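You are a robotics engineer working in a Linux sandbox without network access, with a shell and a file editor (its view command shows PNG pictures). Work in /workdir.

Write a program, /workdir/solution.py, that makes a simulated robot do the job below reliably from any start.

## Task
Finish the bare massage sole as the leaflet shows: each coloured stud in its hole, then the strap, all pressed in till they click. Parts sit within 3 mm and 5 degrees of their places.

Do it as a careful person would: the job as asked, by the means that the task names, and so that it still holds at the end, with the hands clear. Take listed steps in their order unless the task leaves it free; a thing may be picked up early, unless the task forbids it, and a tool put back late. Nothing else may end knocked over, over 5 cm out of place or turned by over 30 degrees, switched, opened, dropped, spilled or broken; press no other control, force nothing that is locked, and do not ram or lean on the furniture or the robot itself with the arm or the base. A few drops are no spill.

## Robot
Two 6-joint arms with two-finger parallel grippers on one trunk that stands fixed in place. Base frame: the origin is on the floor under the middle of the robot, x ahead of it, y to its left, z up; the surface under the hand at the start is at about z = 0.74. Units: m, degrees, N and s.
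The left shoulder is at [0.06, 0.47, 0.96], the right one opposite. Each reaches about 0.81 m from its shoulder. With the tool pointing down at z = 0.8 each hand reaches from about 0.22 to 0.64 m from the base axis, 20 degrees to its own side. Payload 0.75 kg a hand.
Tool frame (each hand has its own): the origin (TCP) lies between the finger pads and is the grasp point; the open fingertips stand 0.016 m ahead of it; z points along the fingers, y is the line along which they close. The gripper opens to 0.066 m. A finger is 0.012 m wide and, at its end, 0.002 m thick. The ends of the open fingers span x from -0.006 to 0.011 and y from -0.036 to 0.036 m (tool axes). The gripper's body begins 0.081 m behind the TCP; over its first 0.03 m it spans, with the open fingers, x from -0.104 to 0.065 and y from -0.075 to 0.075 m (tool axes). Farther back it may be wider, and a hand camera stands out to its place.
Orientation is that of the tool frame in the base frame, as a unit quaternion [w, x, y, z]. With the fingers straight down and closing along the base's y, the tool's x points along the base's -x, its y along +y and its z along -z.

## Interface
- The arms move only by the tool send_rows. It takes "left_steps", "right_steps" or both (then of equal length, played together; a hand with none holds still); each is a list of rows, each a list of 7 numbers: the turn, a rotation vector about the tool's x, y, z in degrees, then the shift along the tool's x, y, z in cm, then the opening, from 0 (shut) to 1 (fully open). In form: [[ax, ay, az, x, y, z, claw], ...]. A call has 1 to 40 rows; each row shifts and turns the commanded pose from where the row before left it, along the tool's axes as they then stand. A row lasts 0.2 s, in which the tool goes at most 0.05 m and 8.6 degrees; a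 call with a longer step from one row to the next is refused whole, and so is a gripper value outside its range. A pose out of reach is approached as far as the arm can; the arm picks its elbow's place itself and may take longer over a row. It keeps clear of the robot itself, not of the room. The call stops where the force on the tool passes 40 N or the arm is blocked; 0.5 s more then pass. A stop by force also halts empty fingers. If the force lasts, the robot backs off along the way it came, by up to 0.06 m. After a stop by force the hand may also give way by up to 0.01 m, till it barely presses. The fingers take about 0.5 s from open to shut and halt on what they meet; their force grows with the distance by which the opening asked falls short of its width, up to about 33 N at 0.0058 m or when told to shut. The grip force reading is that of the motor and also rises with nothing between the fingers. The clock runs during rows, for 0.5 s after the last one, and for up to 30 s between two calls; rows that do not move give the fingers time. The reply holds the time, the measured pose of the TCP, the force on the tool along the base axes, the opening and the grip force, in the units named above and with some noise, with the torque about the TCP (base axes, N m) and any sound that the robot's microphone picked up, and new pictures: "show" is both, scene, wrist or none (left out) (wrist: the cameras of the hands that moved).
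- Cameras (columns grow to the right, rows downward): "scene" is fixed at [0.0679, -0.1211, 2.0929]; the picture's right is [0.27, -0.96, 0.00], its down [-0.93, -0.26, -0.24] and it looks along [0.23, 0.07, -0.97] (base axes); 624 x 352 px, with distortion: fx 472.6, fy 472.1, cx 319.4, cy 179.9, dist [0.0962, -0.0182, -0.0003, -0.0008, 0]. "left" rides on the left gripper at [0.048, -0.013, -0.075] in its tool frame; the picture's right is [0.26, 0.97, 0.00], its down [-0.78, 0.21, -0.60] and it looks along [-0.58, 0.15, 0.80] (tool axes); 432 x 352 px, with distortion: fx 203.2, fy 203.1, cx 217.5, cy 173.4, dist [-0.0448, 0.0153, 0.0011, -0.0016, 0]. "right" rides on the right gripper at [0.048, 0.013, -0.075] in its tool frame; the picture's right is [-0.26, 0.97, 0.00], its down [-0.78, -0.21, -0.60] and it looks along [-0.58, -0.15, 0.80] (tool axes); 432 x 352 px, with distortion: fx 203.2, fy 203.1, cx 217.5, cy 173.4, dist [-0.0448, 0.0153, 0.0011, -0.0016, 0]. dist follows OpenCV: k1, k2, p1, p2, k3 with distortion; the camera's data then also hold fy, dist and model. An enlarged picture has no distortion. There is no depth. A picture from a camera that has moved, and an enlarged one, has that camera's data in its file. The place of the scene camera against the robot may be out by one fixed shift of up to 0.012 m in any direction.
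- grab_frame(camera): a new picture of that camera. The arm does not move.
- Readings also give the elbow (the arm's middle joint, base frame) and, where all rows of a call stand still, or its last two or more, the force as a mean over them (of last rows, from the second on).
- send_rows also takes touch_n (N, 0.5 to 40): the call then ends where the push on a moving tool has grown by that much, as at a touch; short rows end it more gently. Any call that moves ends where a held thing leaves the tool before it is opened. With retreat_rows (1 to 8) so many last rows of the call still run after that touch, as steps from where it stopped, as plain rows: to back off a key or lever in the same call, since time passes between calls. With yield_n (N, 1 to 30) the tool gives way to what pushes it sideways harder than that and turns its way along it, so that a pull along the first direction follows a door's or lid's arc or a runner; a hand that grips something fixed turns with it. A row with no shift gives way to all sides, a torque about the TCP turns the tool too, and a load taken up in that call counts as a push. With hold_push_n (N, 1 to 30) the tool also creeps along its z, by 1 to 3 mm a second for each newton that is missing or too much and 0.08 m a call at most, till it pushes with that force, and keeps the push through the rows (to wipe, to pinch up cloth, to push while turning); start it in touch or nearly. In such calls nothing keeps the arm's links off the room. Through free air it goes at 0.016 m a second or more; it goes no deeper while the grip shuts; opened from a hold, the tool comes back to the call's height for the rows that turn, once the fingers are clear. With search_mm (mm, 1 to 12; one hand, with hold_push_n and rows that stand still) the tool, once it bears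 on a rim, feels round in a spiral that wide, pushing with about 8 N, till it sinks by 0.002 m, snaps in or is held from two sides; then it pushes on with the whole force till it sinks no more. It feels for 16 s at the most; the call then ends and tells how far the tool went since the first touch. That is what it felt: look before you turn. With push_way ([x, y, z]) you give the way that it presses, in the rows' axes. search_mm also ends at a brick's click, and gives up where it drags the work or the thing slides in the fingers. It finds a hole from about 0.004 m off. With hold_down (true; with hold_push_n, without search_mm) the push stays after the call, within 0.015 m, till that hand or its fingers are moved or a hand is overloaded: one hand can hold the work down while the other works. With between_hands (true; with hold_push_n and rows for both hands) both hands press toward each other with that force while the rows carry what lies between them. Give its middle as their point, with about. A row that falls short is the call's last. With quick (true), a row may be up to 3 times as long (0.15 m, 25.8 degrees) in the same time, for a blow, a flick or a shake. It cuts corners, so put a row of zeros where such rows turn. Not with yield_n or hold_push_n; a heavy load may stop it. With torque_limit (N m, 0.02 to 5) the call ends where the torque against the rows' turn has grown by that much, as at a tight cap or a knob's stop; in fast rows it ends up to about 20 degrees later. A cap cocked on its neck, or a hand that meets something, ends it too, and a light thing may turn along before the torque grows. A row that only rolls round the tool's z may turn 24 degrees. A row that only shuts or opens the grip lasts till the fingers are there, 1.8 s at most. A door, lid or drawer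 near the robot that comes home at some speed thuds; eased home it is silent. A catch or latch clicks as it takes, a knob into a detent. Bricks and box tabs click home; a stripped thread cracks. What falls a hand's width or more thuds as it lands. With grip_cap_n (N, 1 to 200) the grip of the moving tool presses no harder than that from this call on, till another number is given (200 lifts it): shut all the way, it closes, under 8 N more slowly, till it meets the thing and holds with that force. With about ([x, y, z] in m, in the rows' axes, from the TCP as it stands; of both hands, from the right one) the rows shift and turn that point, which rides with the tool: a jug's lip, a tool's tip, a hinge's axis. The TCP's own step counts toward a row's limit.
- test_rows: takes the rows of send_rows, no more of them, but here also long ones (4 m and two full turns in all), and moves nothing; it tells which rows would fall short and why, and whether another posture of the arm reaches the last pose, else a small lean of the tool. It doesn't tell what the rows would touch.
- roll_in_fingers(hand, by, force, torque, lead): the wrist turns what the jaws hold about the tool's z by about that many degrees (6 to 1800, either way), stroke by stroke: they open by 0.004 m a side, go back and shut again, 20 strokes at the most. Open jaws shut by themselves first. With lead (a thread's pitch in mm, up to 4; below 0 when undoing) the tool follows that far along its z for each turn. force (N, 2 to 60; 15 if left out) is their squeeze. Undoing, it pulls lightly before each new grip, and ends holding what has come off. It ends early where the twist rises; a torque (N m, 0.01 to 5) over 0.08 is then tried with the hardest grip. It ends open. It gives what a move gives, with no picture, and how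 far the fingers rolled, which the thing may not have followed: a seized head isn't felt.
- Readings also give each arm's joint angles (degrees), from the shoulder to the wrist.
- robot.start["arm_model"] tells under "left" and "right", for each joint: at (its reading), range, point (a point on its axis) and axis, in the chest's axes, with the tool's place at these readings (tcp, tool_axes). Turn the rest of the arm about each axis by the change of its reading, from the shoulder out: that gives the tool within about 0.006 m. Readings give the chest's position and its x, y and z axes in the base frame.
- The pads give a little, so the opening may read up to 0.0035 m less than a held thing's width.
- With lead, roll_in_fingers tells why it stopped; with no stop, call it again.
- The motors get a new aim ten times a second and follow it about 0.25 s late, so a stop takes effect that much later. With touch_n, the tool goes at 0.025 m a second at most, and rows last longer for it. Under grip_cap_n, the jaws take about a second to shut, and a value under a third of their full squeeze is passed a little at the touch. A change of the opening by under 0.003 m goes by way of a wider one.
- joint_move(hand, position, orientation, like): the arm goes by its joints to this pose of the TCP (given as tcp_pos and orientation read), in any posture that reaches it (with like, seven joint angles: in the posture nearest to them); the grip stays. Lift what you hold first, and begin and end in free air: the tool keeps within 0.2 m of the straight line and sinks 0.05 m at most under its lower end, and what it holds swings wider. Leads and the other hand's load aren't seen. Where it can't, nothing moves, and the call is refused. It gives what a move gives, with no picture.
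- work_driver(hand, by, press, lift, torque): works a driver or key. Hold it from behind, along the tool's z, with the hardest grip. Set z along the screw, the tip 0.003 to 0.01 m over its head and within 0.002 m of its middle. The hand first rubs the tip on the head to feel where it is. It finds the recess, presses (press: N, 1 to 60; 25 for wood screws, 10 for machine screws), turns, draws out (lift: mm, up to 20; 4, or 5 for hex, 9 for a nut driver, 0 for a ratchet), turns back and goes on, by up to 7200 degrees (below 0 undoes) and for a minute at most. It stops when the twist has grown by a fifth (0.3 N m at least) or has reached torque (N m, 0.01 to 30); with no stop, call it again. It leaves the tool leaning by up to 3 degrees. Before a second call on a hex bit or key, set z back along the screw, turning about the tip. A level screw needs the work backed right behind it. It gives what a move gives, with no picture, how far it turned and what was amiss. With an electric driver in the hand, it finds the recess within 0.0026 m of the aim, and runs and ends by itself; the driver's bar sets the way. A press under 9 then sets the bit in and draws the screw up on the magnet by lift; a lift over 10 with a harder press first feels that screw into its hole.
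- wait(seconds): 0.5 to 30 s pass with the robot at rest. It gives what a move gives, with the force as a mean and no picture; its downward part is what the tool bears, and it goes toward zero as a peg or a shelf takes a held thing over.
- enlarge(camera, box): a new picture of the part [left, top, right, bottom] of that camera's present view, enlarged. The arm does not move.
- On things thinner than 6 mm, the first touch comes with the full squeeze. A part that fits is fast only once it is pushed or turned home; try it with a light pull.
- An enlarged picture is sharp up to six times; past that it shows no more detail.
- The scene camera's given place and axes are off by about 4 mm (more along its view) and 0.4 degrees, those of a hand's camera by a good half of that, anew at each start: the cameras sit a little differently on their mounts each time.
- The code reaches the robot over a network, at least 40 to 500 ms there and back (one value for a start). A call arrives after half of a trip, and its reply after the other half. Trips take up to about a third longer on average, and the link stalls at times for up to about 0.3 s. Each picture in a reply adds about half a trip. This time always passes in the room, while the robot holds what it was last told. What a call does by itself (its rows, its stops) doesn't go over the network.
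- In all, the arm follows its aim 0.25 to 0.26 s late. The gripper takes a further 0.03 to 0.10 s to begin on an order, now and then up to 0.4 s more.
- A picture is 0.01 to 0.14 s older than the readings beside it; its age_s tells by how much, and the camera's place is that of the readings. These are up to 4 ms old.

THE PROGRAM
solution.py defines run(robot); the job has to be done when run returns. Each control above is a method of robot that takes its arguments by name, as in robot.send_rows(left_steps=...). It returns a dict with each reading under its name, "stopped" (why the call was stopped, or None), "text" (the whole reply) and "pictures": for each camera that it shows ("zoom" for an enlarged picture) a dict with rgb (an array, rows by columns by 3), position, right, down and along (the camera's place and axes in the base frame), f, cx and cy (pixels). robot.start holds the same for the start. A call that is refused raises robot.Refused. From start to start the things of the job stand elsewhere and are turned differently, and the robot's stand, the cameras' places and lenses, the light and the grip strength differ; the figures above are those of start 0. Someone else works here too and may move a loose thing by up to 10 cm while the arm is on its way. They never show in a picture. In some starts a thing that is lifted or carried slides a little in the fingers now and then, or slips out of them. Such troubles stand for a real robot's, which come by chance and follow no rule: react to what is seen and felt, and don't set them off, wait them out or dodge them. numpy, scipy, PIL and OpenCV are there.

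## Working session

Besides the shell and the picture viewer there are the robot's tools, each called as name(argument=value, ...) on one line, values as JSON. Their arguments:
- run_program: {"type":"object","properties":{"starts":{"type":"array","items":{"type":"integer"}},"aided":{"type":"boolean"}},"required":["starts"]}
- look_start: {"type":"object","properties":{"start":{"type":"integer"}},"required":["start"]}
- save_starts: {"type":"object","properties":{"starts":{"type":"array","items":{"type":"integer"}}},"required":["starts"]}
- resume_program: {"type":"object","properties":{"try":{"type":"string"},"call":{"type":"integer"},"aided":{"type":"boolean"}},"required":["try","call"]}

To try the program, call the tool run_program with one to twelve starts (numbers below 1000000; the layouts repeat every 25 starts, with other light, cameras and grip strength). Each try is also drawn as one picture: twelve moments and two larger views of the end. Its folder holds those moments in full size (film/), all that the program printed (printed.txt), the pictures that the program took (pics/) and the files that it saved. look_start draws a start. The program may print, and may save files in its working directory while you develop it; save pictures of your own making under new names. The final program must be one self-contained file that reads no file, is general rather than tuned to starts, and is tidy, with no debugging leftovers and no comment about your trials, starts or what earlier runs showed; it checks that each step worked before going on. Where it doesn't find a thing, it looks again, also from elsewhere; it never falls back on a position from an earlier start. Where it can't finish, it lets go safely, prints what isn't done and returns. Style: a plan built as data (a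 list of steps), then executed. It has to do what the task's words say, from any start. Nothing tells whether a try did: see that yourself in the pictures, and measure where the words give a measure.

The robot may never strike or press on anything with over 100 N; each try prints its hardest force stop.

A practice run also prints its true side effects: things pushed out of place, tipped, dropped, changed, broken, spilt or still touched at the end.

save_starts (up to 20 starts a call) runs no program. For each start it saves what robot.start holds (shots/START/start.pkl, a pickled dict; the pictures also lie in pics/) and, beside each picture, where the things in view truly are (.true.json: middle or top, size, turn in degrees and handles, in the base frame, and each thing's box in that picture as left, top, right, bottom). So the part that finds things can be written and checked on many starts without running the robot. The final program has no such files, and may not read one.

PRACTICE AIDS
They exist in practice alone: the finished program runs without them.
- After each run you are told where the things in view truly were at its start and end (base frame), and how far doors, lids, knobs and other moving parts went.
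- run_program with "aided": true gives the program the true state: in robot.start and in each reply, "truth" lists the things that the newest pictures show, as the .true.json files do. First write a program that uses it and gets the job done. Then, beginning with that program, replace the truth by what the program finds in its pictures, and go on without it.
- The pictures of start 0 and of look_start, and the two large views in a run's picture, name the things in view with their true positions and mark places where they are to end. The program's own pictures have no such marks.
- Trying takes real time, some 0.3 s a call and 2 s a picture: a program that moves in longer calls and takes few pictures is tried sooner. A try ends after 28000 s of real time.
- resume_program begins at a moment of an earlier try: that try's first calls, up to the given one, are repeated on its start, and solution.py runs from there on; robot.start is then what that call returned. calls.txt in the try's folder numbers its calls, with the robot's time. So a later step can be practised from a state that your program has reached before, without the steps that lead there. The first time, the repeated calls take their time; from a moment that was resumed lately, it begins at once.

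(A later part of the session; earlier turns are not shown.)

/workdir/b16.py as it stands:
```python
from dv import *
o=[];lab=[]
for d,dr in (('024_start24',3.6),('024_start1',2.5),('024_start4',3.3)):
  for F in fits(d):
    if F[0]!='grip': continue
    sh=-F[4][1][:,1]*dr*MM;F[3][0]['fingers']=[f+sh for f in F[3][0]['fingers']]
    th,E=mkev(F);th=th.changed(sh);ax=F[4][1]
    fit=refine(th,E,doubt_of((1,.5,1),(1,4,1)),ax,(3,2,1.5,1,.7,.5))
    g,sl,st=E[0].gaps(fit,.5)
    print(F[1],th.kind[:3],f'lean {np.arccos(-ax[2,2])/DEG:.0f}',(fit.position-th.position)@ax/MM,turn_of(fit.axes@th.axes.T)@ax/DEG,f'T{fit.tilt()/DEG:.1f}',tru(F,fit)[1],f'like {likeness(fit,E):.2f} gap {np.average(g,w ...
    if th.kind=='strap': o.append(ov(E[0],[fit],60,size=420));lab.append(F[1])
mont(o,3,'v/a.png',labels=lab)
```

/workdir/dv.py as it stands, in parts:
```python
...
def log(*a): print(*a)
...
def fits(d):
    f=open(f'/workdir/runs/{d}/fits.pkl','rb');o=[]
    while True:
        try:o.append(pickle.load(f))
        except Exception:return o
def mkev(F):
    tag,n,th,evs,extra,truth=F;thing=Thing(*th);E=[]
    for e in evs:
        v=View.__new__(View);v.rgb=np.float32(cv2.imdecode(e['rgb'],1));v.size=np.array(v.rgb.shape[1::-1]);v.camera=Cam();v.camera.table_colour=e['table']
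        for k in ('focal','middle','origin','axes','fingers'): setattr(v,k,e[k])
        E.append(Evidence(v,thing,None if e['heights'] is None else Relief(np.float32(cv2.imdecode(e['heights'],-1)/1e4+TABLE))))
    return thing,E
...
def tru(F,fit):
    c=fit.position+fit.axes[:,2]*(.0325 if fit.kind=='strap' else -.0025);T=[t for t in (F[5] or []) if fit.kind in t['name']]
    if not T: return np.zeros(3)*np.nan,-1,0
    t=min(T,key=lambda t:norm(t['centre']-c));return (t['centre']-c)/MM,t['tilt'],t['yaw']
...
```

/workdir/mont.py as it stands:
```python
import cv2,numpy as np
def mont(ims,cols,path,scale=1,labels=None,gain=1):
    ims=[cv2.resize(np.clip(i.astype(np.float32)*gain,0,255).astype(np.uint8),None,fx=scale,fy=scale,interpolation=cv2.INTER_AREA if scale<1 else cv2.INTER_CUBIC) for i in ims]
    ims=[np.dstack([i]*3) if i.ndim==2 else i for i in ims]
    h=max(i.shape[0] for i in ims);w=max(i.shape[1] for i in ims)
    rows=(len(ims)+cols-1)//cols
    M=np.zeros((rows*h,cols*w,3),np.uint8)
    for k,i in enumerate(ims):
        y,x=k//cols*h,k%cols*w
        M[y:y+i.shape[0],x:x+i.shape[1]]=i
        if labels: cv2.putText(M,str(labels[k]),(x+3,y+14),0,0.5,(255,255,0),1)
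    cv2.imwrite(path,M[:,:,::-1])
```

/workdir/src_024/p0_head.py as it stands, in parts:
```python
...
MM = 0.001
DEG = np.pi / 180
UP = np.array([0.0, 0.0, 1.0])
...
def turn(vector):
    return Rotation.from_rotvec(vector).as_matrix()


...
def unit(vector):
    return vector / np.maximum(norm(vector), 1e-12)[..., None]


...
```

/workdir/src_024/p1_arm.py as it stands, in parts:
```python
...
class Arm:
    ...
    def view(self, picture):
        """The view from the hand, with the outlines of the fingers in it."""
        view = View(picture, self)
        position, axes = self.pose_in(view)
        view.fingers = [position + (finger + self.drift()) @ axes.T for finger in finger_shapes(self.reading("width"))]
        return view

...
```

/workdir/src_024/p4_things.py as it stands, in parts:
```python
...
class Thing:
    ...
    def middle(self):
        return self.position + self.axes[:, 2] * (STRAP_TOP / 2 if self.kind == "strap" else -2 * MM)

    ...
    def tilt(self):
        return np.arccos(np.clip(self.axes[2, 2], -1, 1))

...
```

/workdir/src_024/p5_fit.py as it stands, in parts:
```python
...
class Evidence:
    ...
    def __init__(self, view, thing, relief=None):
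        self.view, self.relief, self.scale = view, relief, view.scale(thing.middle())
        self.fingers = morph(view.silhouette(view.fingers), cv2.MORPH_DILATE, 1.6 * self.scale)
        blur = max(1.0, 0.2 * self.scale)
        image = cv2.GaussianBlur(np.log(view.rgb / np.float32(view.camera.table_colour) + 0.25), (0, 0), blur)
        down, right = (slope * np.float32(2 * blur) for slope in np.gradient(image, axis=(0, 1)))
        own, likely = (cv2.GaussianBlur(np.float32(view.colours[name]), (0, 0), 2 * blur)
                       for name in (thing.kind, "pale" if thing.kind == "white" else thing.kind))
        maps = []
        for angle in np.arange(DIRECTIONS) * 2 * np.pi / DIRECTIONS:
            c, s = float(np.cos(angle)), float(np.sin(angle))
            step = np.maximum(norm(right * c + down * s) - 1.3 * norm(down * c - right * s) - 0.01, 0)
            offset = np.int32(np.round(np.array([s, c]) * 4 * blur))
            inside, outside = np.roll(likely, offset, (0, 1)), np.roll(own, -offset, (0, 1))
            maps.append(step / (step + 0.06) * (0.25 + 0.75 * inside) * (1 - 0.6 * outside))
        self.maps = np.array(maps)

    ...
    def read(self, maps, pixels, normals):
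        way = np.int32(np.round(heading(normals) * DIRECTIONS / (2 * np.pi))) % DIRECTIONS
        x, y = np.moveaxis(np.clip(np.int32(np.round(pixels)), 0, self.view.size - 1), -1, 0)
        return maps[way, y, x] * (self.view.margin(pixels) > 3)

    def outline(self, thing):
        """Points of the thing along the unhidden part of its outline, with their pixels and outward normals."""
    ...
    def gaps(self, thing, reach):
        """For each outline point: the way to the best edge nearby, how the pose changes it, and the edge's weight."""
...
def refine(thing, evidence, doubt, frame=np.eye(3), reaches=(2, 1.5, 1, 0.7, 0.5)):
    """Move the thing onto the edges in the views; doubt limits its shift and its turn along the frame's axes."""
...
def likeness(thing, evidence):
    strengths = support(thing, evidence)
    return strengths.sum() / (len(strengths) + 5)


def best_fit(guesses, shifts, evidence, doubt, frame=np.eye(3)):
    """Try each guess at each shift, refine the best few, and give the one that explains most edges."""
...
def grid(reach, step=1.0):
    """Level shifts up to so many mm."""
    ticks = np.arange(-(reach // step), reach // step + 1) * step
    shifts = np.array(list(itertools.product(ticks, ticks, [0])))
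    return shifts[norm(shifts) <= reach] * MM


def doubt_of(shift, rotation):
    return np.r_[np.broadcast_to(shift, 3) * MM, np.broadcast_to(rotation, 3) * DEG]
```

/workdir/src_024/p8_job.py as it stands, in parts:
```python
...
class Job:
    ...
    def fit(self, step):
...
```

View /workdir/v/a.png

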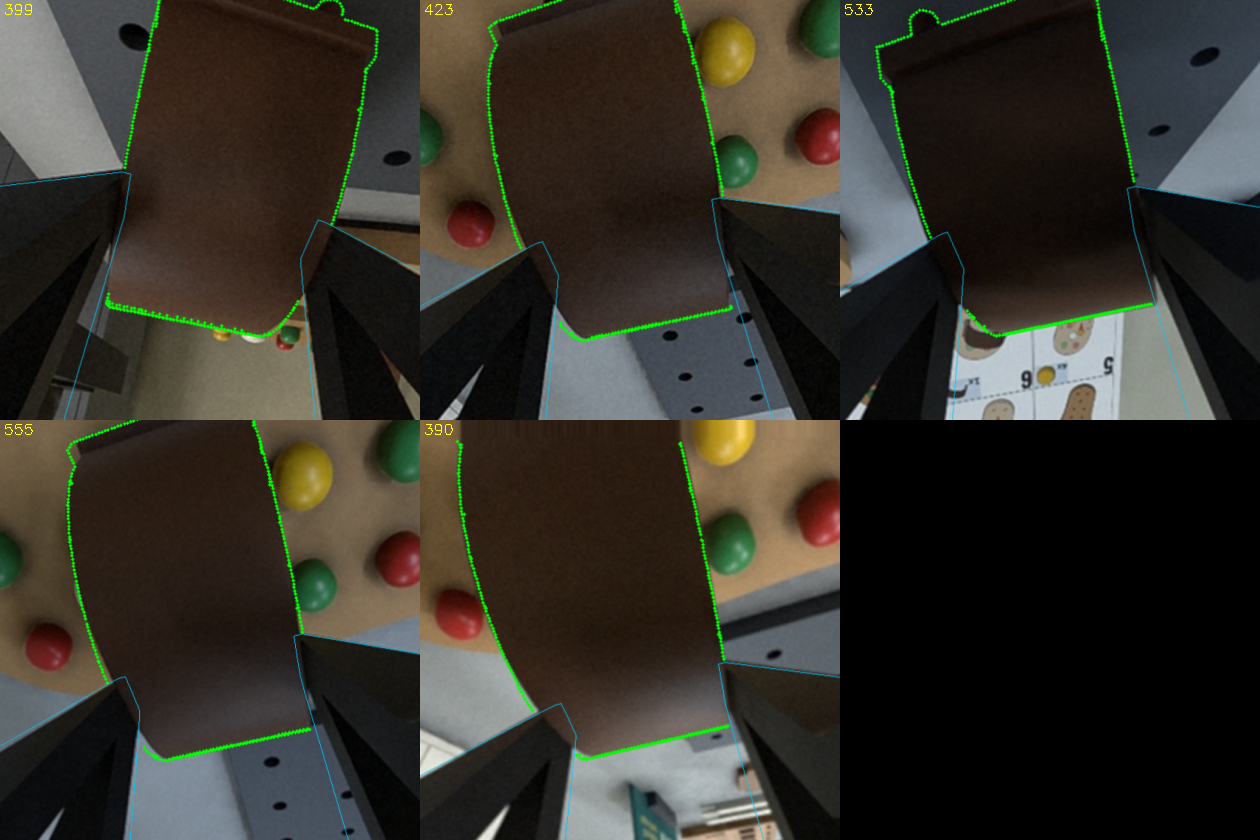

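```bash
cd /workdir && python3 - <<'EOF'
s=open('src/p5_fit.py').read()
s=s.replace('''        image = cv2.GaussianBlur(np.log(view.rgb / np.float32(view.camera.table_colour) + 0.25), (0, 0), blur)
        down, right = (slope * np.float32(2 * blur) for slope in np.gradient(image, axis=(0, 1)))
''','''        image = cv2.GaussianBlur(view.rgb / np.float32(view.camera.table_colour), (0, 0), blur)
        gain = np.float32(2 * blur) / (cv2.GaussianBlur(image, (0, 0), 6 * blur) + 0.2)
        down, right = (slope * gain for slope in np.gradient(image, axis=(0, 1)))
''')
open('src/p5_fit.py','w').write(s)
EOF
python3 b16.py | grep -v whi | awk 'NR%2==0' ; cat > b17.py <<'EOF'
from dv import *
np.set_printoptions(precision=2)
G={'c':[],'w':[],'s':[]};o=[]
for d in ('024_start24','024_start1','024_start4','024_start6'):
  for F in fits(d):
    if F[0]!='inspect': continue
    th,E=mkev(F);fit=best_fit([Thing(*g) for g in F[4]],grid(13),E,doubt_of((3,3,1),3 if th.kind=='strap' else 15));t=tru(F,fit)
    o.append(f'{th.kind[0]}{fit.tilt()/DEG:.0f}:{t[1]}({likeness(fit,E):.2f})')
    if t[1]==0 and likeness(fit,E)>.3:
        fit.axes=turn(np.cross(fit.axes[:,2],UP))@fit.axes;fit=refine(fit,E,doubt_of(2,(.01,.01,2)))
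        for e in E:
            fr=np.linalg.svd(unit(fit.middle()-e.view.origin)[None])[2].T
            f=refine(fit,[e],doubt_of((.01,1,1),.01),fr);g,_,st=e.gaps(f,.8);P=(e.outline(f)[0]-f.position)@f.axes
            G['s' if th.kind=='strap' else 'w' if th.kind=='white' else 'c'].append(np.c_[P/MM,g/MM,st])
print(' '.join(o))
for k in 'cw':
    A=np.vstack(G[k]);A=A[A[:,4]>.4];b=[-15,-14,-13,-9,-4.6,-4,0,4.3,4.7,6.5,7.5,10];print(k,[(lo,round(np.median(A[(A[:,2]>=lo)&(A[:,2]<hi),3]),2).item()) for lo,hi in zip(b,b[1:])])
A=np.vstack(G['s']);A=A[A[:,4]>.4];b=[-1,2,7.9,8.2,14.8,15.2,25,35,45,55,66]
for m,n in ((abs(A[:,0])>21.5,'edge'),(abs(A[:,0])<21.5,'face')): print(n,[(lo,round(np.median(A[m&(A[:,2]>=lo)&(A[:,2]<hi),3]),2).item()) for lo,hi in zip(b,b[1:])])
EOF
python3 b17.py 2>/dev/null
```

```text
137 red lean 25 [-0.1  0.1  0.2] [-0.1 -0.2  0. ] T0.7 1 like 0.57 gap -0.03
186 gre lean 30 [-0.5 -0.2  0.6] [ 0.2 -4.8 -0.1] T4.9 0 like 0.38 gap -0.12
233 gre lean 15 [ 0.5 -0.1  1.8] [ 0.1 -3.1 -0. ] T3.3 0 like 0.57 gap -0.05
279 gre lean 15 [-0.6 -0.1  2. ] [ 0.1 -2.1 -0. ] T2.3 2 like 0.62 gap -0.10
325 yel lean 15 [-0.1  0.1  1.1] [-0.  -1.6 -0. ] T1.9 2 like 0.59 gap -0.04
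373 yel lean 20 [-0.5  0.1  0.7] [ 0.  -1.7  0. ] T1.9 0 like 0.62 gap -0.04
423 str lean 7 [ 0.1 -0.4  0. ] [0.4 1.3 0.1] T1.3 0 like 0.67 gap -0.01
194 red lean 45 [-0.6  0.2 -0.1] [0.1 1.9 0.1] T2.2 1 like 0.67 gap -0.03
241 red lean 35 [-0.7 -0.3 -0.2] [-0.6 -0.1  0.9] T90.3 90 like 0.71 gap -0.02
280 red lean 15 [-0.8  0.3  1.5] [-0.  -2.5  0. ] T2.2 2 like 0.67 gap -0.07
327 gre lean 45 [-0.1  0.4 -0.7] [ 0.1 -2.4  0.1] T2.2 1 like 0.58 gap 0.01
372 gre lean 14 [-0.2  0.2  2.2] [ 0.  -3.1 -0. ] T2.4 1 like 0.53 gap -0.13
416 yel lean 15 [-1.1  0.5  0.7] [-0.2 -1.8  0.1] T1.7 4 like 0.62 gap -0.05
463 yel lean 15 [-1.1  0.2  0.5] [-0.2 -1.8  0. ] T1.9 0 like 0.71 gap -0.04
509 yel lean 30 [-0.7  0.4  1. ] [-0.2  0.1  0.1] T0.4 0 like 0.67 gap -0.06
555 str lean 8 [ 0.6  0.2 -0.4] [ 0.2  2.7 -0.7] T2.8 1 like 0.69 gap -0.01
152 red lean 47 [-1.8  0.7  0.1] [ 0.6  0.3 -0.5] T88.6 88 like 0.48 gap -0.06
191 red lean 16 [-0.6  0.1  1.3] [ 0.2 -2.7 -0. ] T3.1 0 like 0.61 gap -0.06
235 gre lean 15 [-0.6  0.   1.4] [ 0.1 -2.5 -0. ] T2.4 0 like 0.60 gap -0.10
283 gre lean 10 [-0.6 -0.   1.3] [ 0.2 -2.  -0. ] T2.2 0 like 0.66 gap -0.07
326 yel lean 20 [-1.3  0.   0.5] [ 0.1 -1.9 -0. ] T1.9 0 like 0.63 gap -0.05
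370 yel lean 15 [-0.1  0.2  0.4] [ 0.1 -1.9 -0. ] T1.9 0 like 0.55 gap -0.05
w1:0(0.71) w1:0(0.84) r1:0(0.77) r1:0(0.75) r3:0(0.76) g1:0(0.72) g3:0(0.72) g1:0(0.68) g5:0(0.65) g2:0(0.68) y0:0(0.71) y2:0(0.72) y2:0(0.73) y3:0(0.71) s2:0(0.53) s3:0(0.52) w166:166(0.69) w89:90(0.76) w48:47(0.71) w0:0(0.74) r139:180(0.01) r178:180(0.68) r88:90(0.75) r2:0(0.76) r160:160(0.70) r89:90(0.75) r2:0(0.75) r1:0(0.77) g90:90(0.68) g3:0(0.69) g1:0(0.74) g2:0(0.70) y1:0(0.71) y2:0(0.67) y1:0(0.72) y1:0(0.77) y1:0(0.79) s4:0(0.50) s1:0(0.49) w2:0(0.62) w1:0(0.77) r141:180(0.02) r2:0(0.70) r179:180(0.57) r90:90(0.72) r3:0(0.72) r1:0(0.71) g3:0(0.64) g4:0(0.60) g3:0(0.67) y1:0(0.69) y2:0(0.70) y1:0(0.70) y2:0(0.77) s1:0(0.62) w1:0(0.64) w0:0(0.68) r1:0(0.74) r159:160(0.66) r91:90(0.74) r2:0(0.75) r91:90(0.72) r1:0(0.75) g4:0(0.69) g90:90(0.66) g1:0(0.70) y3:0(0.69) y1:0(0.72) y2:0(0.69) y163:0(0.68) y1:0(0.78) s1:0(0.64) s3:0(0.51)
c [(-15, -0.04), (-14, -0.24), (-13, -0.34), (-9, -0.34), (-4.6, -0.06), (-4, -0.13), (0, -0.09), (4.3, -0.12), (4.7, -0.07), (6.5, -0.03), (7.5, 0.03)]
w [(-15, -0.57), (-14, -0.09), (-13, -0.05), (-9, nan), (-4.6, 0.03), (-4, 0.01), (0, 0.02), (4.3, -0.02), (4.7, -0.04), (6.5, 0.03), (7.5, nan)]
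edge [(-1, nan), (2, nan), (7.9, 0.12), (8.2, -0.17), (14.8, -0.06), (15.2, -0.09), (25, -0.05), (35, -0.0), (45, -0.0), (55, -0.12)]
face [(-1, 0.04), (2, -0.23), (7.9, 0.21), (8.2, nan), (14.8, 0.01), (15.2, 0.52), (25, 0.16), (35, 0.44), (45, 0.06), (55, 0.02)]
```

```bash
cd /workdir && cat build.sh && wc -l src/*.py && cat src/p0_head.py src/p1_arm.py
```

```text
#!/bin/bash
cd /workdir
if [ "$1" = final ]; then cat src/p*.py | grep -v '#D$' > solution.py; else cat src/p*.py "$@" wrap.py > solution.py; fi
python3 -m py_compile solution.py
   86 src/p0_head.py
  195 src/p1_arm.py
  150 src/p2_view.py
  181 src/p3_holes.py
   78 src/p4_things.py
  121 src/p5_fit.py
  146 src/p6_bench.py
  113 src/p7_plan.py
  255 src/p8_job.py
 1325 total
"""Finish the massage slipper: twelve studs and then the strap, each pressed in till it clicks."""
import functools
import itertools

import cv2
import numpy as np
from scipy import ndimage
from scipy.optimize import least_squares
from scipy.spatial import ConvexHull, cKDTree
from scipy.spatial.transform import Rotation

MM = 0.001
DEG = np.pi / 180
UP = np.array([0.0, 0.0, 1.0])
TABLE = 0.74

# The leaflet's steps. Places are in mm from the sole's middle, toward the toe and to the left.
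PLAN = [
    ("white", (64, 0)), ("white", (-76, 0)),
    ("red", (100, 17)), ("red", (26, -18)), ("red", (-44, 19)),
    ("green", (100, -21)), ("green", (-10, 20)), ("green", (-44, -17)),
    ("yellow", (-107, 17)), ("yellow", (-107, -17)), ("yellow", (26, 18)), ("yellow", (-10, -18)),
    ("strap", (26, 0)),
]
STRAP_PEGS = np.array([(13, 42.5), (13, -42.5), (-13, 42.5), (-13, -42.5)]) * MM
SOLE_HOLES = np.vstack([np.array([place for _, place in PLAN[:-1]]) * MM,
                        STRAP_PEGS + np.array(PLAN[-1][1]) * MM])
SOLE_OUTLINE = np.array([
    (-136, 0), (-133, -14), (-125, -29), (-110, -40), (-90, -44), (-40, -45), (0, -50), (40, -54), (80, -56),
    (100, -54), (115, -47), (130, -34), (139, -14), (139, 4), (130, 24), (115, 39), (100, 47), (80, 53),
    (60, 55), (20, 55), (-40, 48), (-90, 46), (-110, 41), (-125, 29), (-133, 14)]) * MM
RACK_OUTLINE = np.array([(-93, -70), (93, -70), (93, 70), (-93, 70)]) * MM
RACK_HOLES = np.array(list(itertools.product((-69, -23, 23, 69), (-46, 0, 46)))) * MM


class Setback(Exception):
    """A step did not work out; it may be tried again after a fresh look."""


# ---------------------------------------------------------------- geometry

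def turn(vector):
    return Rotation.from_rotvec(vector).as_matrix()


def turn_of(matrix):
    return Rotation.from_matrix(matrix).as_rotvec()


def about(axis, angle):
    """Rotation about x, y or z (0, 1, 2); the angle may be an array."""
    i, j = (axis + 1) % 3, (axis + 2) % 3
    out = np.zeros(np.shape(angle) + (3, 3))
    out[..., axis, axis] = 1
    out[..., i, i] = out[..., j, j] = np.cos(angle)
    out[..., j, i] = np.sin(angle)
    out[..., i, j] = -np.sin(angle)
    return out


def norm(vector):
    return np.linalg.norm(vector, axis=-1)


def unit(vector):
    return vector / np.maximum(norm(vector), 1e-12)[..., None]


def heading(vector):
    return np.arctan2(vector[..., 1], vector[..., 0])


def wrapped(angle):
    return (angle + np.pi) % (2 * np.pi) - np.pi


def at_height(xy, z):
    xy = np.asarray(xy, float)[..., :2]
    return np.concatenate([xy, np.full(xy.shape[:-1] + (1,), z)], -1)


def attitude(yaw, lean, bank=0.0):
    """Tool axes: fingers down, leant toward the heading yaw, then banked about that heading."""
    return about(2, yaw) @ about(0, bank) @ about(1, -lean) @ np.diag([-1.0, 1.0, -1.0])


# ---------------------------------------------------------------- arms

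UPPER_ARM, FOREARM, HAND, ELBOW_BEND = np.hypot(0.3, 0.06), 0.3, 0.1998, np.arctan2(0.06, 0.3)
FULL_OPENING = 0.066
GRIP_DRIFT = 0.11 * MM  # the pair of fingers gives way along the tool's y by this much for each newton
# Sections of a finger in the tool frame, in mm: z, x from, x to, thickness.
FINGER = np.array([(15.5, -2.2, 8.4, 1.8), (-10, -8.3, 12.2, 12.4), (-45, -16.5, 24, 22), (-85, -24, 27, 24)])
# Hand camera, rail, second camera and wrist as boxes in the tool frame, in mm.
HAND_BOXES = [((34, -27, -108), (60, 27, -72)), ((34, -27, -108), (66, 27, -82)),
              ((-24, -76, -110), (30, 76, -84)), ((-105, -26, -150), (-20, 26, -90)),
              ((-35, -32, -210), (35, 32, -110))]


def finger_shapes(opening):
    z = 15.5 - np.array([0, 2, 4, 7, 10, 14, 19, 25, 32, 40, 50, 60, 70, 80, 90, 100])
    low, high, thickness = (np.interp(-z, -FINGER[:, 0], FINGER[:, k]) for k in (1, 2, 3))
    finger = np.vstack([np.column_stack([x, y, z]) for x in (low, (low + high) / 2, high)
                        for y in (0 * z, thickness)]) * MM + (0, opening / 2, 0)
    return finger, finger * (1, -1, 1)


def box_skin(low, high):
    grid = np.array(list(itertools.product(*(np.linspace(a, b, 2 + (b - a) // 14) for a, b in zip(low, high)))))
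    return grid[((grid == low) | (grid == high)).any(1)] * MM


HAND_SKIN = np.vstack([box_skin(*box) for box in HAND_BOXES])


def forward(joints, shoulder):
    q = np.moveaxis(joints, -1, 0)
    waist = about(2, q[0])
    upper, fore = waist @ about(1, q[1] + ELBOW_BEND), waist @ about(1, q[1] + q[2])
    axes = fore @ about(2, q[3]) @ about(1, q[4]) @ about(2, q[5])
    return shoulder + UPPER_ARM * upper[..., 2] + FOREARM * fore[..., 2] + HAND * axes[..., 2], axes


def inverse(position, axes, shoulder):
    wrist = position - HAND * axes[..., 2] - shoulder
    span = np.minimum(norm(wrist), 0.6)
    slope = np.arctan2(norm(wrist[..., :2]), wrist[..., 2])
    upper = slope - np.arccos((UPPER_ARM ** 2 + span ** 2 - FOREARM ** 2) / (2 * UPPER_ARM * span))
    fore = slope + np.arccos((FOREARM ** 2 + span ** 2 - UPPER_ARM ** 2) / (2 * FOREARM * span))
    rest = about(1, -fore) @ about(2, -heading(wrist)) @ axes
    return np.stack([heading(wrist), upper - ELBOW_BEND, fore - upper + ELBOW_BEND,
                     np.arctan2(rest[..., 1, 2], rest[..., 0, 2]),
                     np.arccos(np.clip(rest[..., 2, 2], -1, 1)),
                     np.arctan2(rest[..., 2, 1], -rest[..., 2, 0])], -1)


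class Arm:
    """One arm: its readings, the correction from read to true poses, and its moves."""

    def __init__(self, robot, side):
        self.robot, self.side, self.reply = robot, side, robot.start
        self.sign = 1 if side == "left" else -1
        self.shoulder = np.array([0.06, 0.47 * self.sign, 0.96])
        self.lens = np.array([0.0478, -0.0127 * self.sign, -0.075])
        self.lens_axes = about(2, -(90 + 14.87 * self.sign) * DEG) @ about(0, 36.65 * DEG) @ about(2, np.pi)
        # Six joint offsets, shift of the shoulder, shift of the camera, tilt of the camera.
        self.errors = np.zeros(14)
        self.lead = np.zeros(6)
        self.opening = FULL_OPENING
        self.parked = False
        self.held = None
        self.clicks = 0
        self.table_colour = np.full(3, 90.0)
        self.whole = View(robot.start["pictures"][side], self)

    def reading(self, name):
        return self.reply[f"{self.side}_{name}"]

    def joints(self):
        axes = Rotation.from_quat(np.roll(self.reading("orientation"), -1)).as_matrix()
        return inverse(np.array(self.reading("tcp_pos")), axes, self.shoulder)

    def pose(self, joints=None):
        joints = self.joints() if joints is None else joints
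        return forward(joints + self.errors[:6], self.shoulder + self.errors[6:9])

    def solve(self, position, axes):
        return inverse(position, axes, self.shoulder + self.errors[6:9]) - self.errors[:6]

    def bearing(self, point):
        return heading(point - self.shoulder)

    def mount(self):
        return self.lens + self.errors[9:12], turn([*self.errors[12:], 0]) @ self.lens_axes

    def correct_camera(self, position, axes):
        tool = axes @ self.lens_axes.T
        position, tool = self.pose(inverse(position - tool @ self.lens, tool, self.shoulder))
        lens, axes = self.mount()
        return position + tool @ lens, tool @ axes

    def slack(self, joints):
        """How far each joint sags under the arm's weight, and how far friction holds it back."""
        stretch = norm(forward(joints, 0)[0][:2]) - 0.4
        return (np.array([0, 0.4 + 3.2 * stretch, -0.2, 0, 0.25, 0]) * DEG,
                np.array([0.1, 0.9 + 1.3 * stretch, 0.22, 0.02, 0.05, 0.05]) * DEG)

    def send(self, rows, **options):
        rows = [[*map(float, row), float(self.opening / FULL_OPENING)] for row in rows]
        self.parked = False
        for first in range(0, len(rows), 40):
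            self.reply = self.robot.send_rows(**{self.side + "_steps": rows[first:first + 40]}, **options)
            self.clicks += "snap" in str(self.reply.get("heard"))
            if self.reply["stopped"]:
                self.lead = np.zeros(6)
                break
        return self.reply

    def rows_along(self, aims):
        positions, axes = forward(np.array(aims), self.shoulder)
        back = axes[:-1].transpose(0, 2, 1)
        shifts = np.einsum("nij,nj->ni", back, np.diff(positions, axis=0))
        return np.hstack([turn_of(back @ axes[1:]) / DEG, shifts * 100])

    def follow(self, legs, **options):
        """Go through (joint readings, metres a row) legs, aiming past each by what sag and friction take."""
        here, rows = self.joints(), []
        for station, pace in legs:
            way = np.clip((station - here) / (0.04 * DEG), -1, 1)
            start, end = (friction * way - sag for sag, friction in map(self.slack, (here, station)))
            for count in itertools.count(1):
                leg = self.rows_along(np.linspace(here + start, station + end, count + 1))
                if norm(leg[:, :3]).max() < 8 and norm(leg[:, 3:]).max() < pace * 100:
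                    break
            rows += [*self.rows_along([here + self.lead, here + start]), *leg]
            here, self.lead = station, end
        return self.send(rows + [np.zeros(6)], **options)

    def move(self, position, axes, pace=0.006, **options):
        return self.follow([(self.solve(position, axes), pace)], **options)

    def rise(self, height, pace=0.006):
        position, axes = self.pose()
        self.move(position + height * UP, axes, pace)

    def lower(self, position, axes, tolerance=0.6 * MM):
        """Come down onto a pose in ever shorter steps, none of which makes the shoulder turn back."""
        for _ in range(9):
            error = self.pose()[0] - position
            log('      lower', error / MM, turn_of(self.pose()[1] @ axes.T) / DEG, self.reading('ft_force'))  #D
            if error[2] < 0.6 * MM and norm(error[:2]) < tolerance or error[2] < -0.5 * MM:
                break
            height = error[2] * (0.3 if norm(error[:2]) < 2 * tolerance + 0.05 * error[2] else 0.65) - 0.4 * MM
            joints = self.solve(position + max(height, 0) * UP, axes)
            joints[1] = max(joints[1], self.joints()[1] + 0.04 * DEG)
            if self.follow([(joints, 0.005)])["stopped"]:
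                break
        return self.pose()[0] - position

    def rest_pose(self):
        return self.shoulder + (0, -0.25 * self.sign, 0.02), attitude(-self.sign * np.pi / 2, 0.0)

    def strain(self, position, axes):
        """How awkward poses are for this arm; infinite where it cannot take them."""
        q = self.solve(position, axes) / DEG
        shoulder, elbow, pitch, rolls = q[..., 1], q[..., 2], q[..., 4], abs(q[..., [3, 5]])
        cost = ((np.maximum(shoulder - 55, 0) / 8) ** 2 + (np.maximum(52 - elbow, 0) / 12) ** 2
                + (np.maximum(28 - pitch, 0) / 10) ** 2 + ((rolls / 130) ** 2).sum(-1))
        possible = (shoulder < 71) & (elbow > 31) & (pitch > 13) & (pitch < 120) & (rolls.max(-1) < 166)
        return np.where(possible, cost, np.inf)

    def view(self, picture):
        """The view from the hand, with the outlines of the fingers in it."""
        view = View(picture, self)
        position, axes = self.pose_in(view)
        view.fingers = [position + (finger + self.drift()) @ axes.T for finger in finger_shapes(self.reading("width"))]
        return view

    def pose_in(self, view):
        """The pose of the tool at the moment of a picture."""
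        lens, axes = self.mount()
        return view.origin - view.axes @ axes.T @ lens, view.axes @ axes.T

    def drift(self):
        return np.array([0, GRIP_DRIFT * self.reading("grasp_force"), 0])

    def look(self):
        self.whole = self.view(self.robot.grab_frame(camera=self.side)["pictures"][self.side])
        return self.whole

    def look_closely(self, point, radius):
        position, tool = self.pose()
        lens, axes = self.mount()
        local = ((point - position) @ tool - lens) @ axes
        size = self.whole.size
        half = size / 2 * np.clip(2 * radius * norm(local) / local[2] ** 2 * self.whole.focal[1] / size[1], 1 / 6, 0.98)
        middle = np.clip(local[:2] / local[2] * self.whole.focal + self.whole.middle, half, size - half)
        box = [int(round(v)) for v in (*(middle - half), *(middle + half))]
        return self.view(self.robot.enlarge(camera=self.side, box=box)["pictures"]["zoom"])
```

```bash
cd /workdir && cat src/p2_view.py src/p3_holes.py
```

```text
# ---------------------------------------------------------------- pictures

# Ranges of hue, saturation and lightness.
COLOURS = {
    "red": ((-25, 11), (0.38, 1), (0.15, 9)),
    "yellow": ((37.5, 62), (0.5, 1), (0.18, 9)),
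    "green": ((100, 158), (0.28, 1), (0.15, 9)),
    "white": ((-60, 300), (0, 0.22), (1.22, 9)),
    "pale": ((-60, 300), (0, 0.3), (0.4, 9)),
    "strap": ((3, 26), (0.17, 0.68), (0.08, 0.88)),
    "wood": ((22, 40), (0.27, 0.66), (0.75, 9)),
    "teal": ((162, 205), (0.35, 1), (0.15, 9)),
    "table": ((-60, 300), (0, 0.14), (0.72, 1.22)),
}


class View:
    """An undistorted picture with the corrected pose of the camera that took it."""

    fingers = ()

    def __init__(self, picture, camera):
        self.camera = camera
        self.focal = np.array([picture["f"], picture.get("fy", picture["f"])])
        self.middle = np.array([picture["cx"], picture["cy"]])
        self.rgb = np.asarray(picture["rgb"], np.float32)
        if "dist" in picture:
            matrix = np.vstack([np.column_stack([np.diag(self.focal), self.middle]), UP])
            self.rgb = cv2.undistort(self.rgb, matrix, np.array(picture["dist"], float))
        self.size = np.array(self.rgb.shape[1::-1])
        u, _, v = np.linalg.svd(np.column_stack([picture[k] for k in ("right", "down", "along")]))
        self.told = np.array(picture["position"]), u @ v
        self.update()

    def update(self):
        self.origin, self.axes = self.camera.correct_camera(*self.told)

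    def project(self, points):
        local = (points - self.origin) @ self.axes
        return local[..., :2] / np.maximum(local[..., 2:], MM) * self.focal + self.middle

    def rays(self, pixels):
        return at_height((pixels - self.middle) / self.focal, 1.0) @ self.axes.T

    def on_level(self, pixels, z):
        rays = self.rays(pixels)
        return self.origin + rays * (z - self.origin[2]) / np.minimum(rays[..., 2:], -1e-3)

    def margin(self, pixels):
        return np.minimum(pixels, self.size - 1 - pixels).min(-1)

    def scale(self, point):
        """Pixels to a millimetre at that point."""
        return self.focal[0] * MM / max((point - self.origin) @ self.axes[:, 2], 0.02)

    def silhouette(self, parts):
        mask = np.zeros(self.size[::-1], np.uint8)
        for part in parts:
            cv2.fillConvexPoly(mask, cv2.convexHull(np.int32(np.round(self.project(part)))), 1)
        return mask

    def colours(self):
        """Where each colour shows, judged against the grey of the table."""
        balanced = cv2.GaussianBlur(self.rgb, (0, 0), 1.0) / np.float32(self.camera.table_colour)
        hue, strength, light = cv2.split(cv2.cvtColor(balanced, cv2.COLOR_RGB2HSV))
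        hue = (hue + 60) % 360 - 60
        return {name: (hue >= h0) & (hue <= h1) & (strength >= s0) & (strength <= s1) & (light > l0) & (light < l1)
                for name, ((h0, h1), (s0, s1), (l0, l1)) in COLOURS.items()}


def sample(image, pixels):
    return cv2.remap(image, np.float32(pixels), None, cv2.INTER_LINEAR, borderMode=cv2.BORDER_REPLICATE)


# The part of the table that is mapped, in cells of 1 mm: rows along x, columns along y.
MAP_CORNER, MAP_SHAPE = np.array([0.18, -0.52]), (640, 960)


def map_points(z, step=1):
    return at_height(np.moveaxis(np.indices(MAP_SHAPE)[:, ::step, ::step], 0, -1) * MM + MAP_CORNER, z)


def cells(points):
    index = np.clip(np.round((points[..., :2] - MAP_CORNER) / MM).astype(int), 0, np.array(MAP_SHAPE) - 1)
    return index[..., 0], index[..., 1]


def disc(diameter):
    return cv2.getStructuringElement(cv2.MORPH_ELLIPSE, (int(diameter) | 1,) * 2)


def morph(mask, operation, diameter):
    return cv2.morphologyEx(np.uint8(mask), operation, disc(diameter)) > 0


def patches(mask, least_area):
    """The connected patches of a mask as arrays of pixels, largest first."""
    labels, _ = ndimage.label(mask)
    found = [np.argwhere(labels[box] == number)[:, ::-1] + (box[1].start, box[0].start)
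             for number, box in enumerate(ndimage.find_objects(labels), 1)]
    return sorted((pixels for pixels in found if len(pixels) >= least_area), key=len, reverse=True)


def hull_mask(pixels):
    return cv2.fillConvexPoly(np.zeros(MAP_SHAPE, np.uint8), cv2.convexHull(np.int32(pixels)), 1) > 0


class Overhead(View):
    """Pictures from one standpoint redrawn as seen straight down, a pixel to each map cell at height z."""

    def __init__(self, views, z):
        points, total, weight = map_points(z), 0, 0
        for view in views:
            pixels = view.project(points)
            share = np.float32(np.clip(view.margin(pixels), 0, 10))[..., None]
            total, weight = total + share * sample(view.rgb, pixels), weight + share
        self.rgb, self.covered = total / np.maximum(weight, 1e-3), weight[..., 0] > 0
        self.camera = views[0].camera
        self.origin, self.axes = views[0].origin, np.array([[0, 1, 0], [1, 0, 0], [0, 0, -1.0]])
        self.focal = np.full(2, (self.origin[2] - z) / MM)
        self.middle = (self.origin[:2] - MAP_CORNER)[::-1] / MM
        self.size = np.array(MAP_SHAPE[::-1])


class SceneCamera:
    def __init__(self, robot):
        self.robot, self.errors, self.table_colour = robot, np.zeros(6), np.full(3, 90.0)
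        self.whole = View(robot.start["pictures"]["scene"], self)

    def correct_camera(self, position, axes):
        return position + self.errors[:3], turn(self.errors[3:]) @ axes

    def tiles(self):
        """Overlapping enlargements that cover the mapped area."""
        points = map_points(TABLE, 10)[4:-4, 3:-3].reshape(-1, 3)
        pixels = self.whole.project(points)
        pixels = pixels[self.whole.margin(pixels) > 0]
        size = np.round(self.whole.size * min(0.5, MM * self.whole.focal[0] / norm(points.mean(0) - self.whole.origin)))
        low, high = pixels.min(0), pixels.max(0) - size
        counts = np.ceil(np.maximum(high - low, 0) / (size - 12)).astype(int) + 1
        views = []
        for corner in itertools.product(*map(np.linspace, low, high, counts)):
            corner = np.clip(np.round(corner), 0, self.whole.size - size)
            if (abs(pixels - corner - size / 2) < size / 2 - 6).all(1).any():
                box = [int(v) for v in (*corner, *(corner + size))]
                views.append(View(self.robot.enlarge(camera="scene", box=box)["pictures"]["zoom"], self))
        return views


# ---------------------------------------------------------------- holes and calibration

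def find_holes(views, z):
    """Middles of the small dark round spots on an even ground, taken to lie at height z."""
    top = Overhead(views, z)
    grey = cv2.GaussianBlur(top.rgb.mean(2), (0, 0), 0.7)
    rim = np.uint8(abs(norm(np.moveaxis(np.indices((17, 17)) - 8, 0, -1)) - 7.2) < 0.6)
    core, darkest, lightest = cv2.dilate(grey, disc(3)), cv2.erode(grey, rim), cv2.dilate(grey, rim)
    spots = (core < 0.75 * darkest) & (darkest > 0.62 * lightest)
    offsets = np.moveaxis(np.indices((15, 15)) - 7.0, 0, -1)
    inner, outer = norm(offsets) < 6.5, abs(norm(offsets) - 7.5) < 0.8
    found = []
    for middle in cv2.connectedComponentsWithStats(np.uint8(spots))[3][1:]:
        for _ in range(2):
            patch = sample(grey, middle + offsets)
            ground = np.median(patch[outer])
            depth = (ground - patch) / max(ground - np.median(patch[norm(offsets) < 2.5]), 1e-3)
            weight = np.clip(depth - 0.25, 1e-6, 0.4) * inner
            middle = middle + np.tensordot(weight, offsets) / weight.sum()
        point = top.on_level(middle, z)
        steep = unit(top.origin - point)[2] > 0.3
        if steep and 16 < weight.sum() / 0.4 < 95 and all(norm(point - other) > 6 * MM for other in found):
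            found.append(point)
    return np.array(found).reshape(-1, 3)


class Plate:
    """A flat thing that is known by its pattern of holes: the sole or the rack."""

    def __init__(self, pattern, outline, top):
        self.pattern, self.outline, self.top = pattern, outline, top
        self.place = None
        self.open = np.ones(len(pattern), bool)

    def points(self, local, place=None):
        x, y, yaw = self.place if place is None else place
        return at_height(local, 0.0) @ about(2, yaw).T + (x, y, self.top)

    def holes(self, place=None):
        return self.points(self.pattern, place)

    def body(self):
        rim = self.points(self.outline)
        return np.vstack([rim, at_height(rim, TABLE)])

    def depth_inside(self, point):
        rim = np.float32(self.points(self.outline)[:, :2] / MM)
        return cv2.pointPolygonTest(rim, tuple(point[:2] / MM), True) * MM

    def search(self, found):
        """Set the place at which most of the open holes meet found ones, if enough of them do."""
        best = 0, None
        for yaw in sorted(np.arange(-180, 180, 1.5) * DEG, key=abs) if len(found) else ():
            shifts = (found[:, None] - self.holes((0, 0, yaw))[self.open])[..., :2].reshape(-1, 2)
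            votes = cKDTree(shifts).query_ball_point(shifts, 3.5 * MM, return_length=True)
            if votes.max() > best[0]:
                best = votes.max(), np.r_[shifts[votes.argmax()], yaw]
        if best[0] < max(4, 0.55 * self.open.sum()):
            return False
        gap, nearest = cKDTree(found).query(self.holes(best[1]))
        self.place = least_squares(lambda place: (self.holes(place) - found[nearest])[gap < 6 * MM, :2].ravel() / MM,
                                   best[1], loss="soft_l1").x
        return True

    def correct(self, view, target):
        """Correct the place by the holes in a view, above all by those near the target; tells if that worked."""
        found = find_holes([view], self.top)[:, :2]

        def expected(place):
            return self.holes(place)[self.open, :2]

        doubt = np.array([4 * MM, 4 * MM, 2 * DEG])
        numbers, matches = pair_up(expected(self.place), slopes(expected, self.place), np.diag(doubt ** 2),
                                   found, 0.8 * MM)
        if len(numbers) < 3:
            return False
        noise = 0.2 * MM + 0.01 * norm(found[matches] - target[:2])[:, None]
        before = self.place  #D
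        self.place = least_squares(lambda place: np.r_[((expected(place)[numbers] - found[matches]) / noise).ravel(),
                                                       (place - self.place) / doubt], self.place, loss="soft_l1").x
        log('    plate', len(numbers), 'of', len(found), (self.place - before) / [MM, MM, DEG], 'res', norm(expected(self.place)[numbers] - found[matches]) / MM)  #D
        return True


def slopes(function, x, step=1e-5):
    return np.stack([(function(x + d) - function(x - d)) / (2 * step) for d in np.eye(len(x)) * step], -1)


def pair_up(expected, jacobian, covariance, found, noise):
    """The largest set of (expected, found) pairs that one change of the unknowns explains."""
    def misfits(change, spread):
        gaps = found - (expected + jacobian @ change)[:, None]
        sure = np.linalg.inv(jacobian @ spread @ jacobian.transpose(0, 2, 1) + noise ** 2 * np.eye(2))
        return gaps, sure, np.einsum("nmi,nij,nmj->nm", gaps, sure, gaps)

    best = 0, []
    for i, j in np.argwhere(misfits(np.zeros(len(covariance)), covariance)[2] < 12):
        change, spread, pairs, score = np.zeros(len(covariance)), covariance, [], 0
        gaps, sure, misfit = misfits(change, spread)
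        while misfit[i, j] < 12 and not (not pairs and (i, j) in best[1]):
            pairs.append((i, j))
            score += 12 - misfit[i, j]
            gain = spread @ jacobian[i].T @ sure[i]
            change, spread = change + gain @ gaps[i, j], spread - gain @ jacobian[i] @ spread
            gaps, sure, misfit = misfits(change, spread)
            rows, columns = zip(*pairs)
            misfit[rows, :] = misfit[:, columns] = np.inf
            i, j = np.unravel_index(np.argmin(misfit - np.log(np.linalg.det(sure))[:, None] + 99 * (misfit > 12)), misfit.shape)
        if score > best[0]:
            best = score, pairs
    return np.array(best[1], int).reshape(-1, 2).T


ARM_DOUBT = np.r_[np.array([0.6, 0.8, 0.8, 2.5, 2.5, 2.5]) * DEG, np.array([5, 5, 4, 2, 2, 2]) * MM, [0.3 * DEG] * 2]
SCENE_DOUBT = np.r_[[10 * MM] * 3, [0.5 * DEG] * 3]
PLATE_DOUBT = np.array([20 * MM, 20 * MM, 2 * DEG])


class Calibration:
    """Makes arms and scene camera agree on where the holes of the sole and the rack are."""

    def __init__(self, plates):
        self.plates, self.sightings = plates, []

    def holes(self):
        return np.vstack([plate.holes() for plate in self.plates])

    def adjust(self, unknowns):
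        """Fit (owner, attribute, expected value, doubt) entries to all sightings; gives their covariance."""
        prior, doubt = (np.concatenate([u[k] for u in unknowns]) for k in (2, 3))

        def misfit(x):
            for (owner, name, _, size), part in zip(unknowns, np.split(x, np.cumsum([len(u[3]) for u in unknowns]))):
                setattr(owner, name, part)
            holes, parts = self.holes(), [(x - prior) / doubt]
            for view, numbers, pixels in self.sightings:
                view.update()
                gaps = (view.project(holes[numbers]) - pixels).ravel() / 0.5
                parts.append(gaps / (1 + gaps ** 2 / 4) ** 0.25)
            return np.concatenate(parts)

        fit = least_squares(misfit, np.concatenate([getattr(*u[:2]) for u in unknowns]), x_scale=doubt, max_nfev=8)
        misfit(fit.x)
        return np.linalg.inv(fit.jac.T @ fit.jac)

    def add(self, view, covariance):
        camera, holes, errors = view.camera, self.holes(), view.camera.errors
        found = view.project(find_holes([view], TABLE + 0.02))
        near = np.flatnonzero(view.margin(view.project(holes)) > -30)

        def expected(x):
            camera.errors = x
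            view.update()
            return view.project(holes[near])

        if len(found) and len(near):
            jacobian = slopes(expected, errors)
            numbers, matches = pair_up(expected(errors), jacobian, covariance, found, 1.0)
            if len(numbers) >= 5:
                self.sightings.append((view, near[numbers], found[matches]))
                return True
        return False

    def add_arm(self, arm, views):
        covariance, good = np.diag(ARM_DOUBT ** 2), 0
        for view in views:
            if self.add(view, covariance):
                covariance = 2 * self.adjust([(arm, "errors", np.zeros(14), ARM_DOUBT)]) + np.diag(ARM_DOUBT ** 2) / 50
                good += 1
        return good

    def finish(self, arms, scene, tiles):
        for tile in tiles:
            self.add(tile, np.diag(SCENE_DOUBT ** 2) / 4)
        self.adjust([(arm, "errors", np.zeros(14), ARM_DOUBT) for arm in arms]
                    + [(scene, "errors", np.zeros(6), SCENE_DOUBT)]
                    + [(plate, "place", plate.place, PLATE_DOUBT) for plate in self.plates])
        for tile in tiles:
            tile.update()
```

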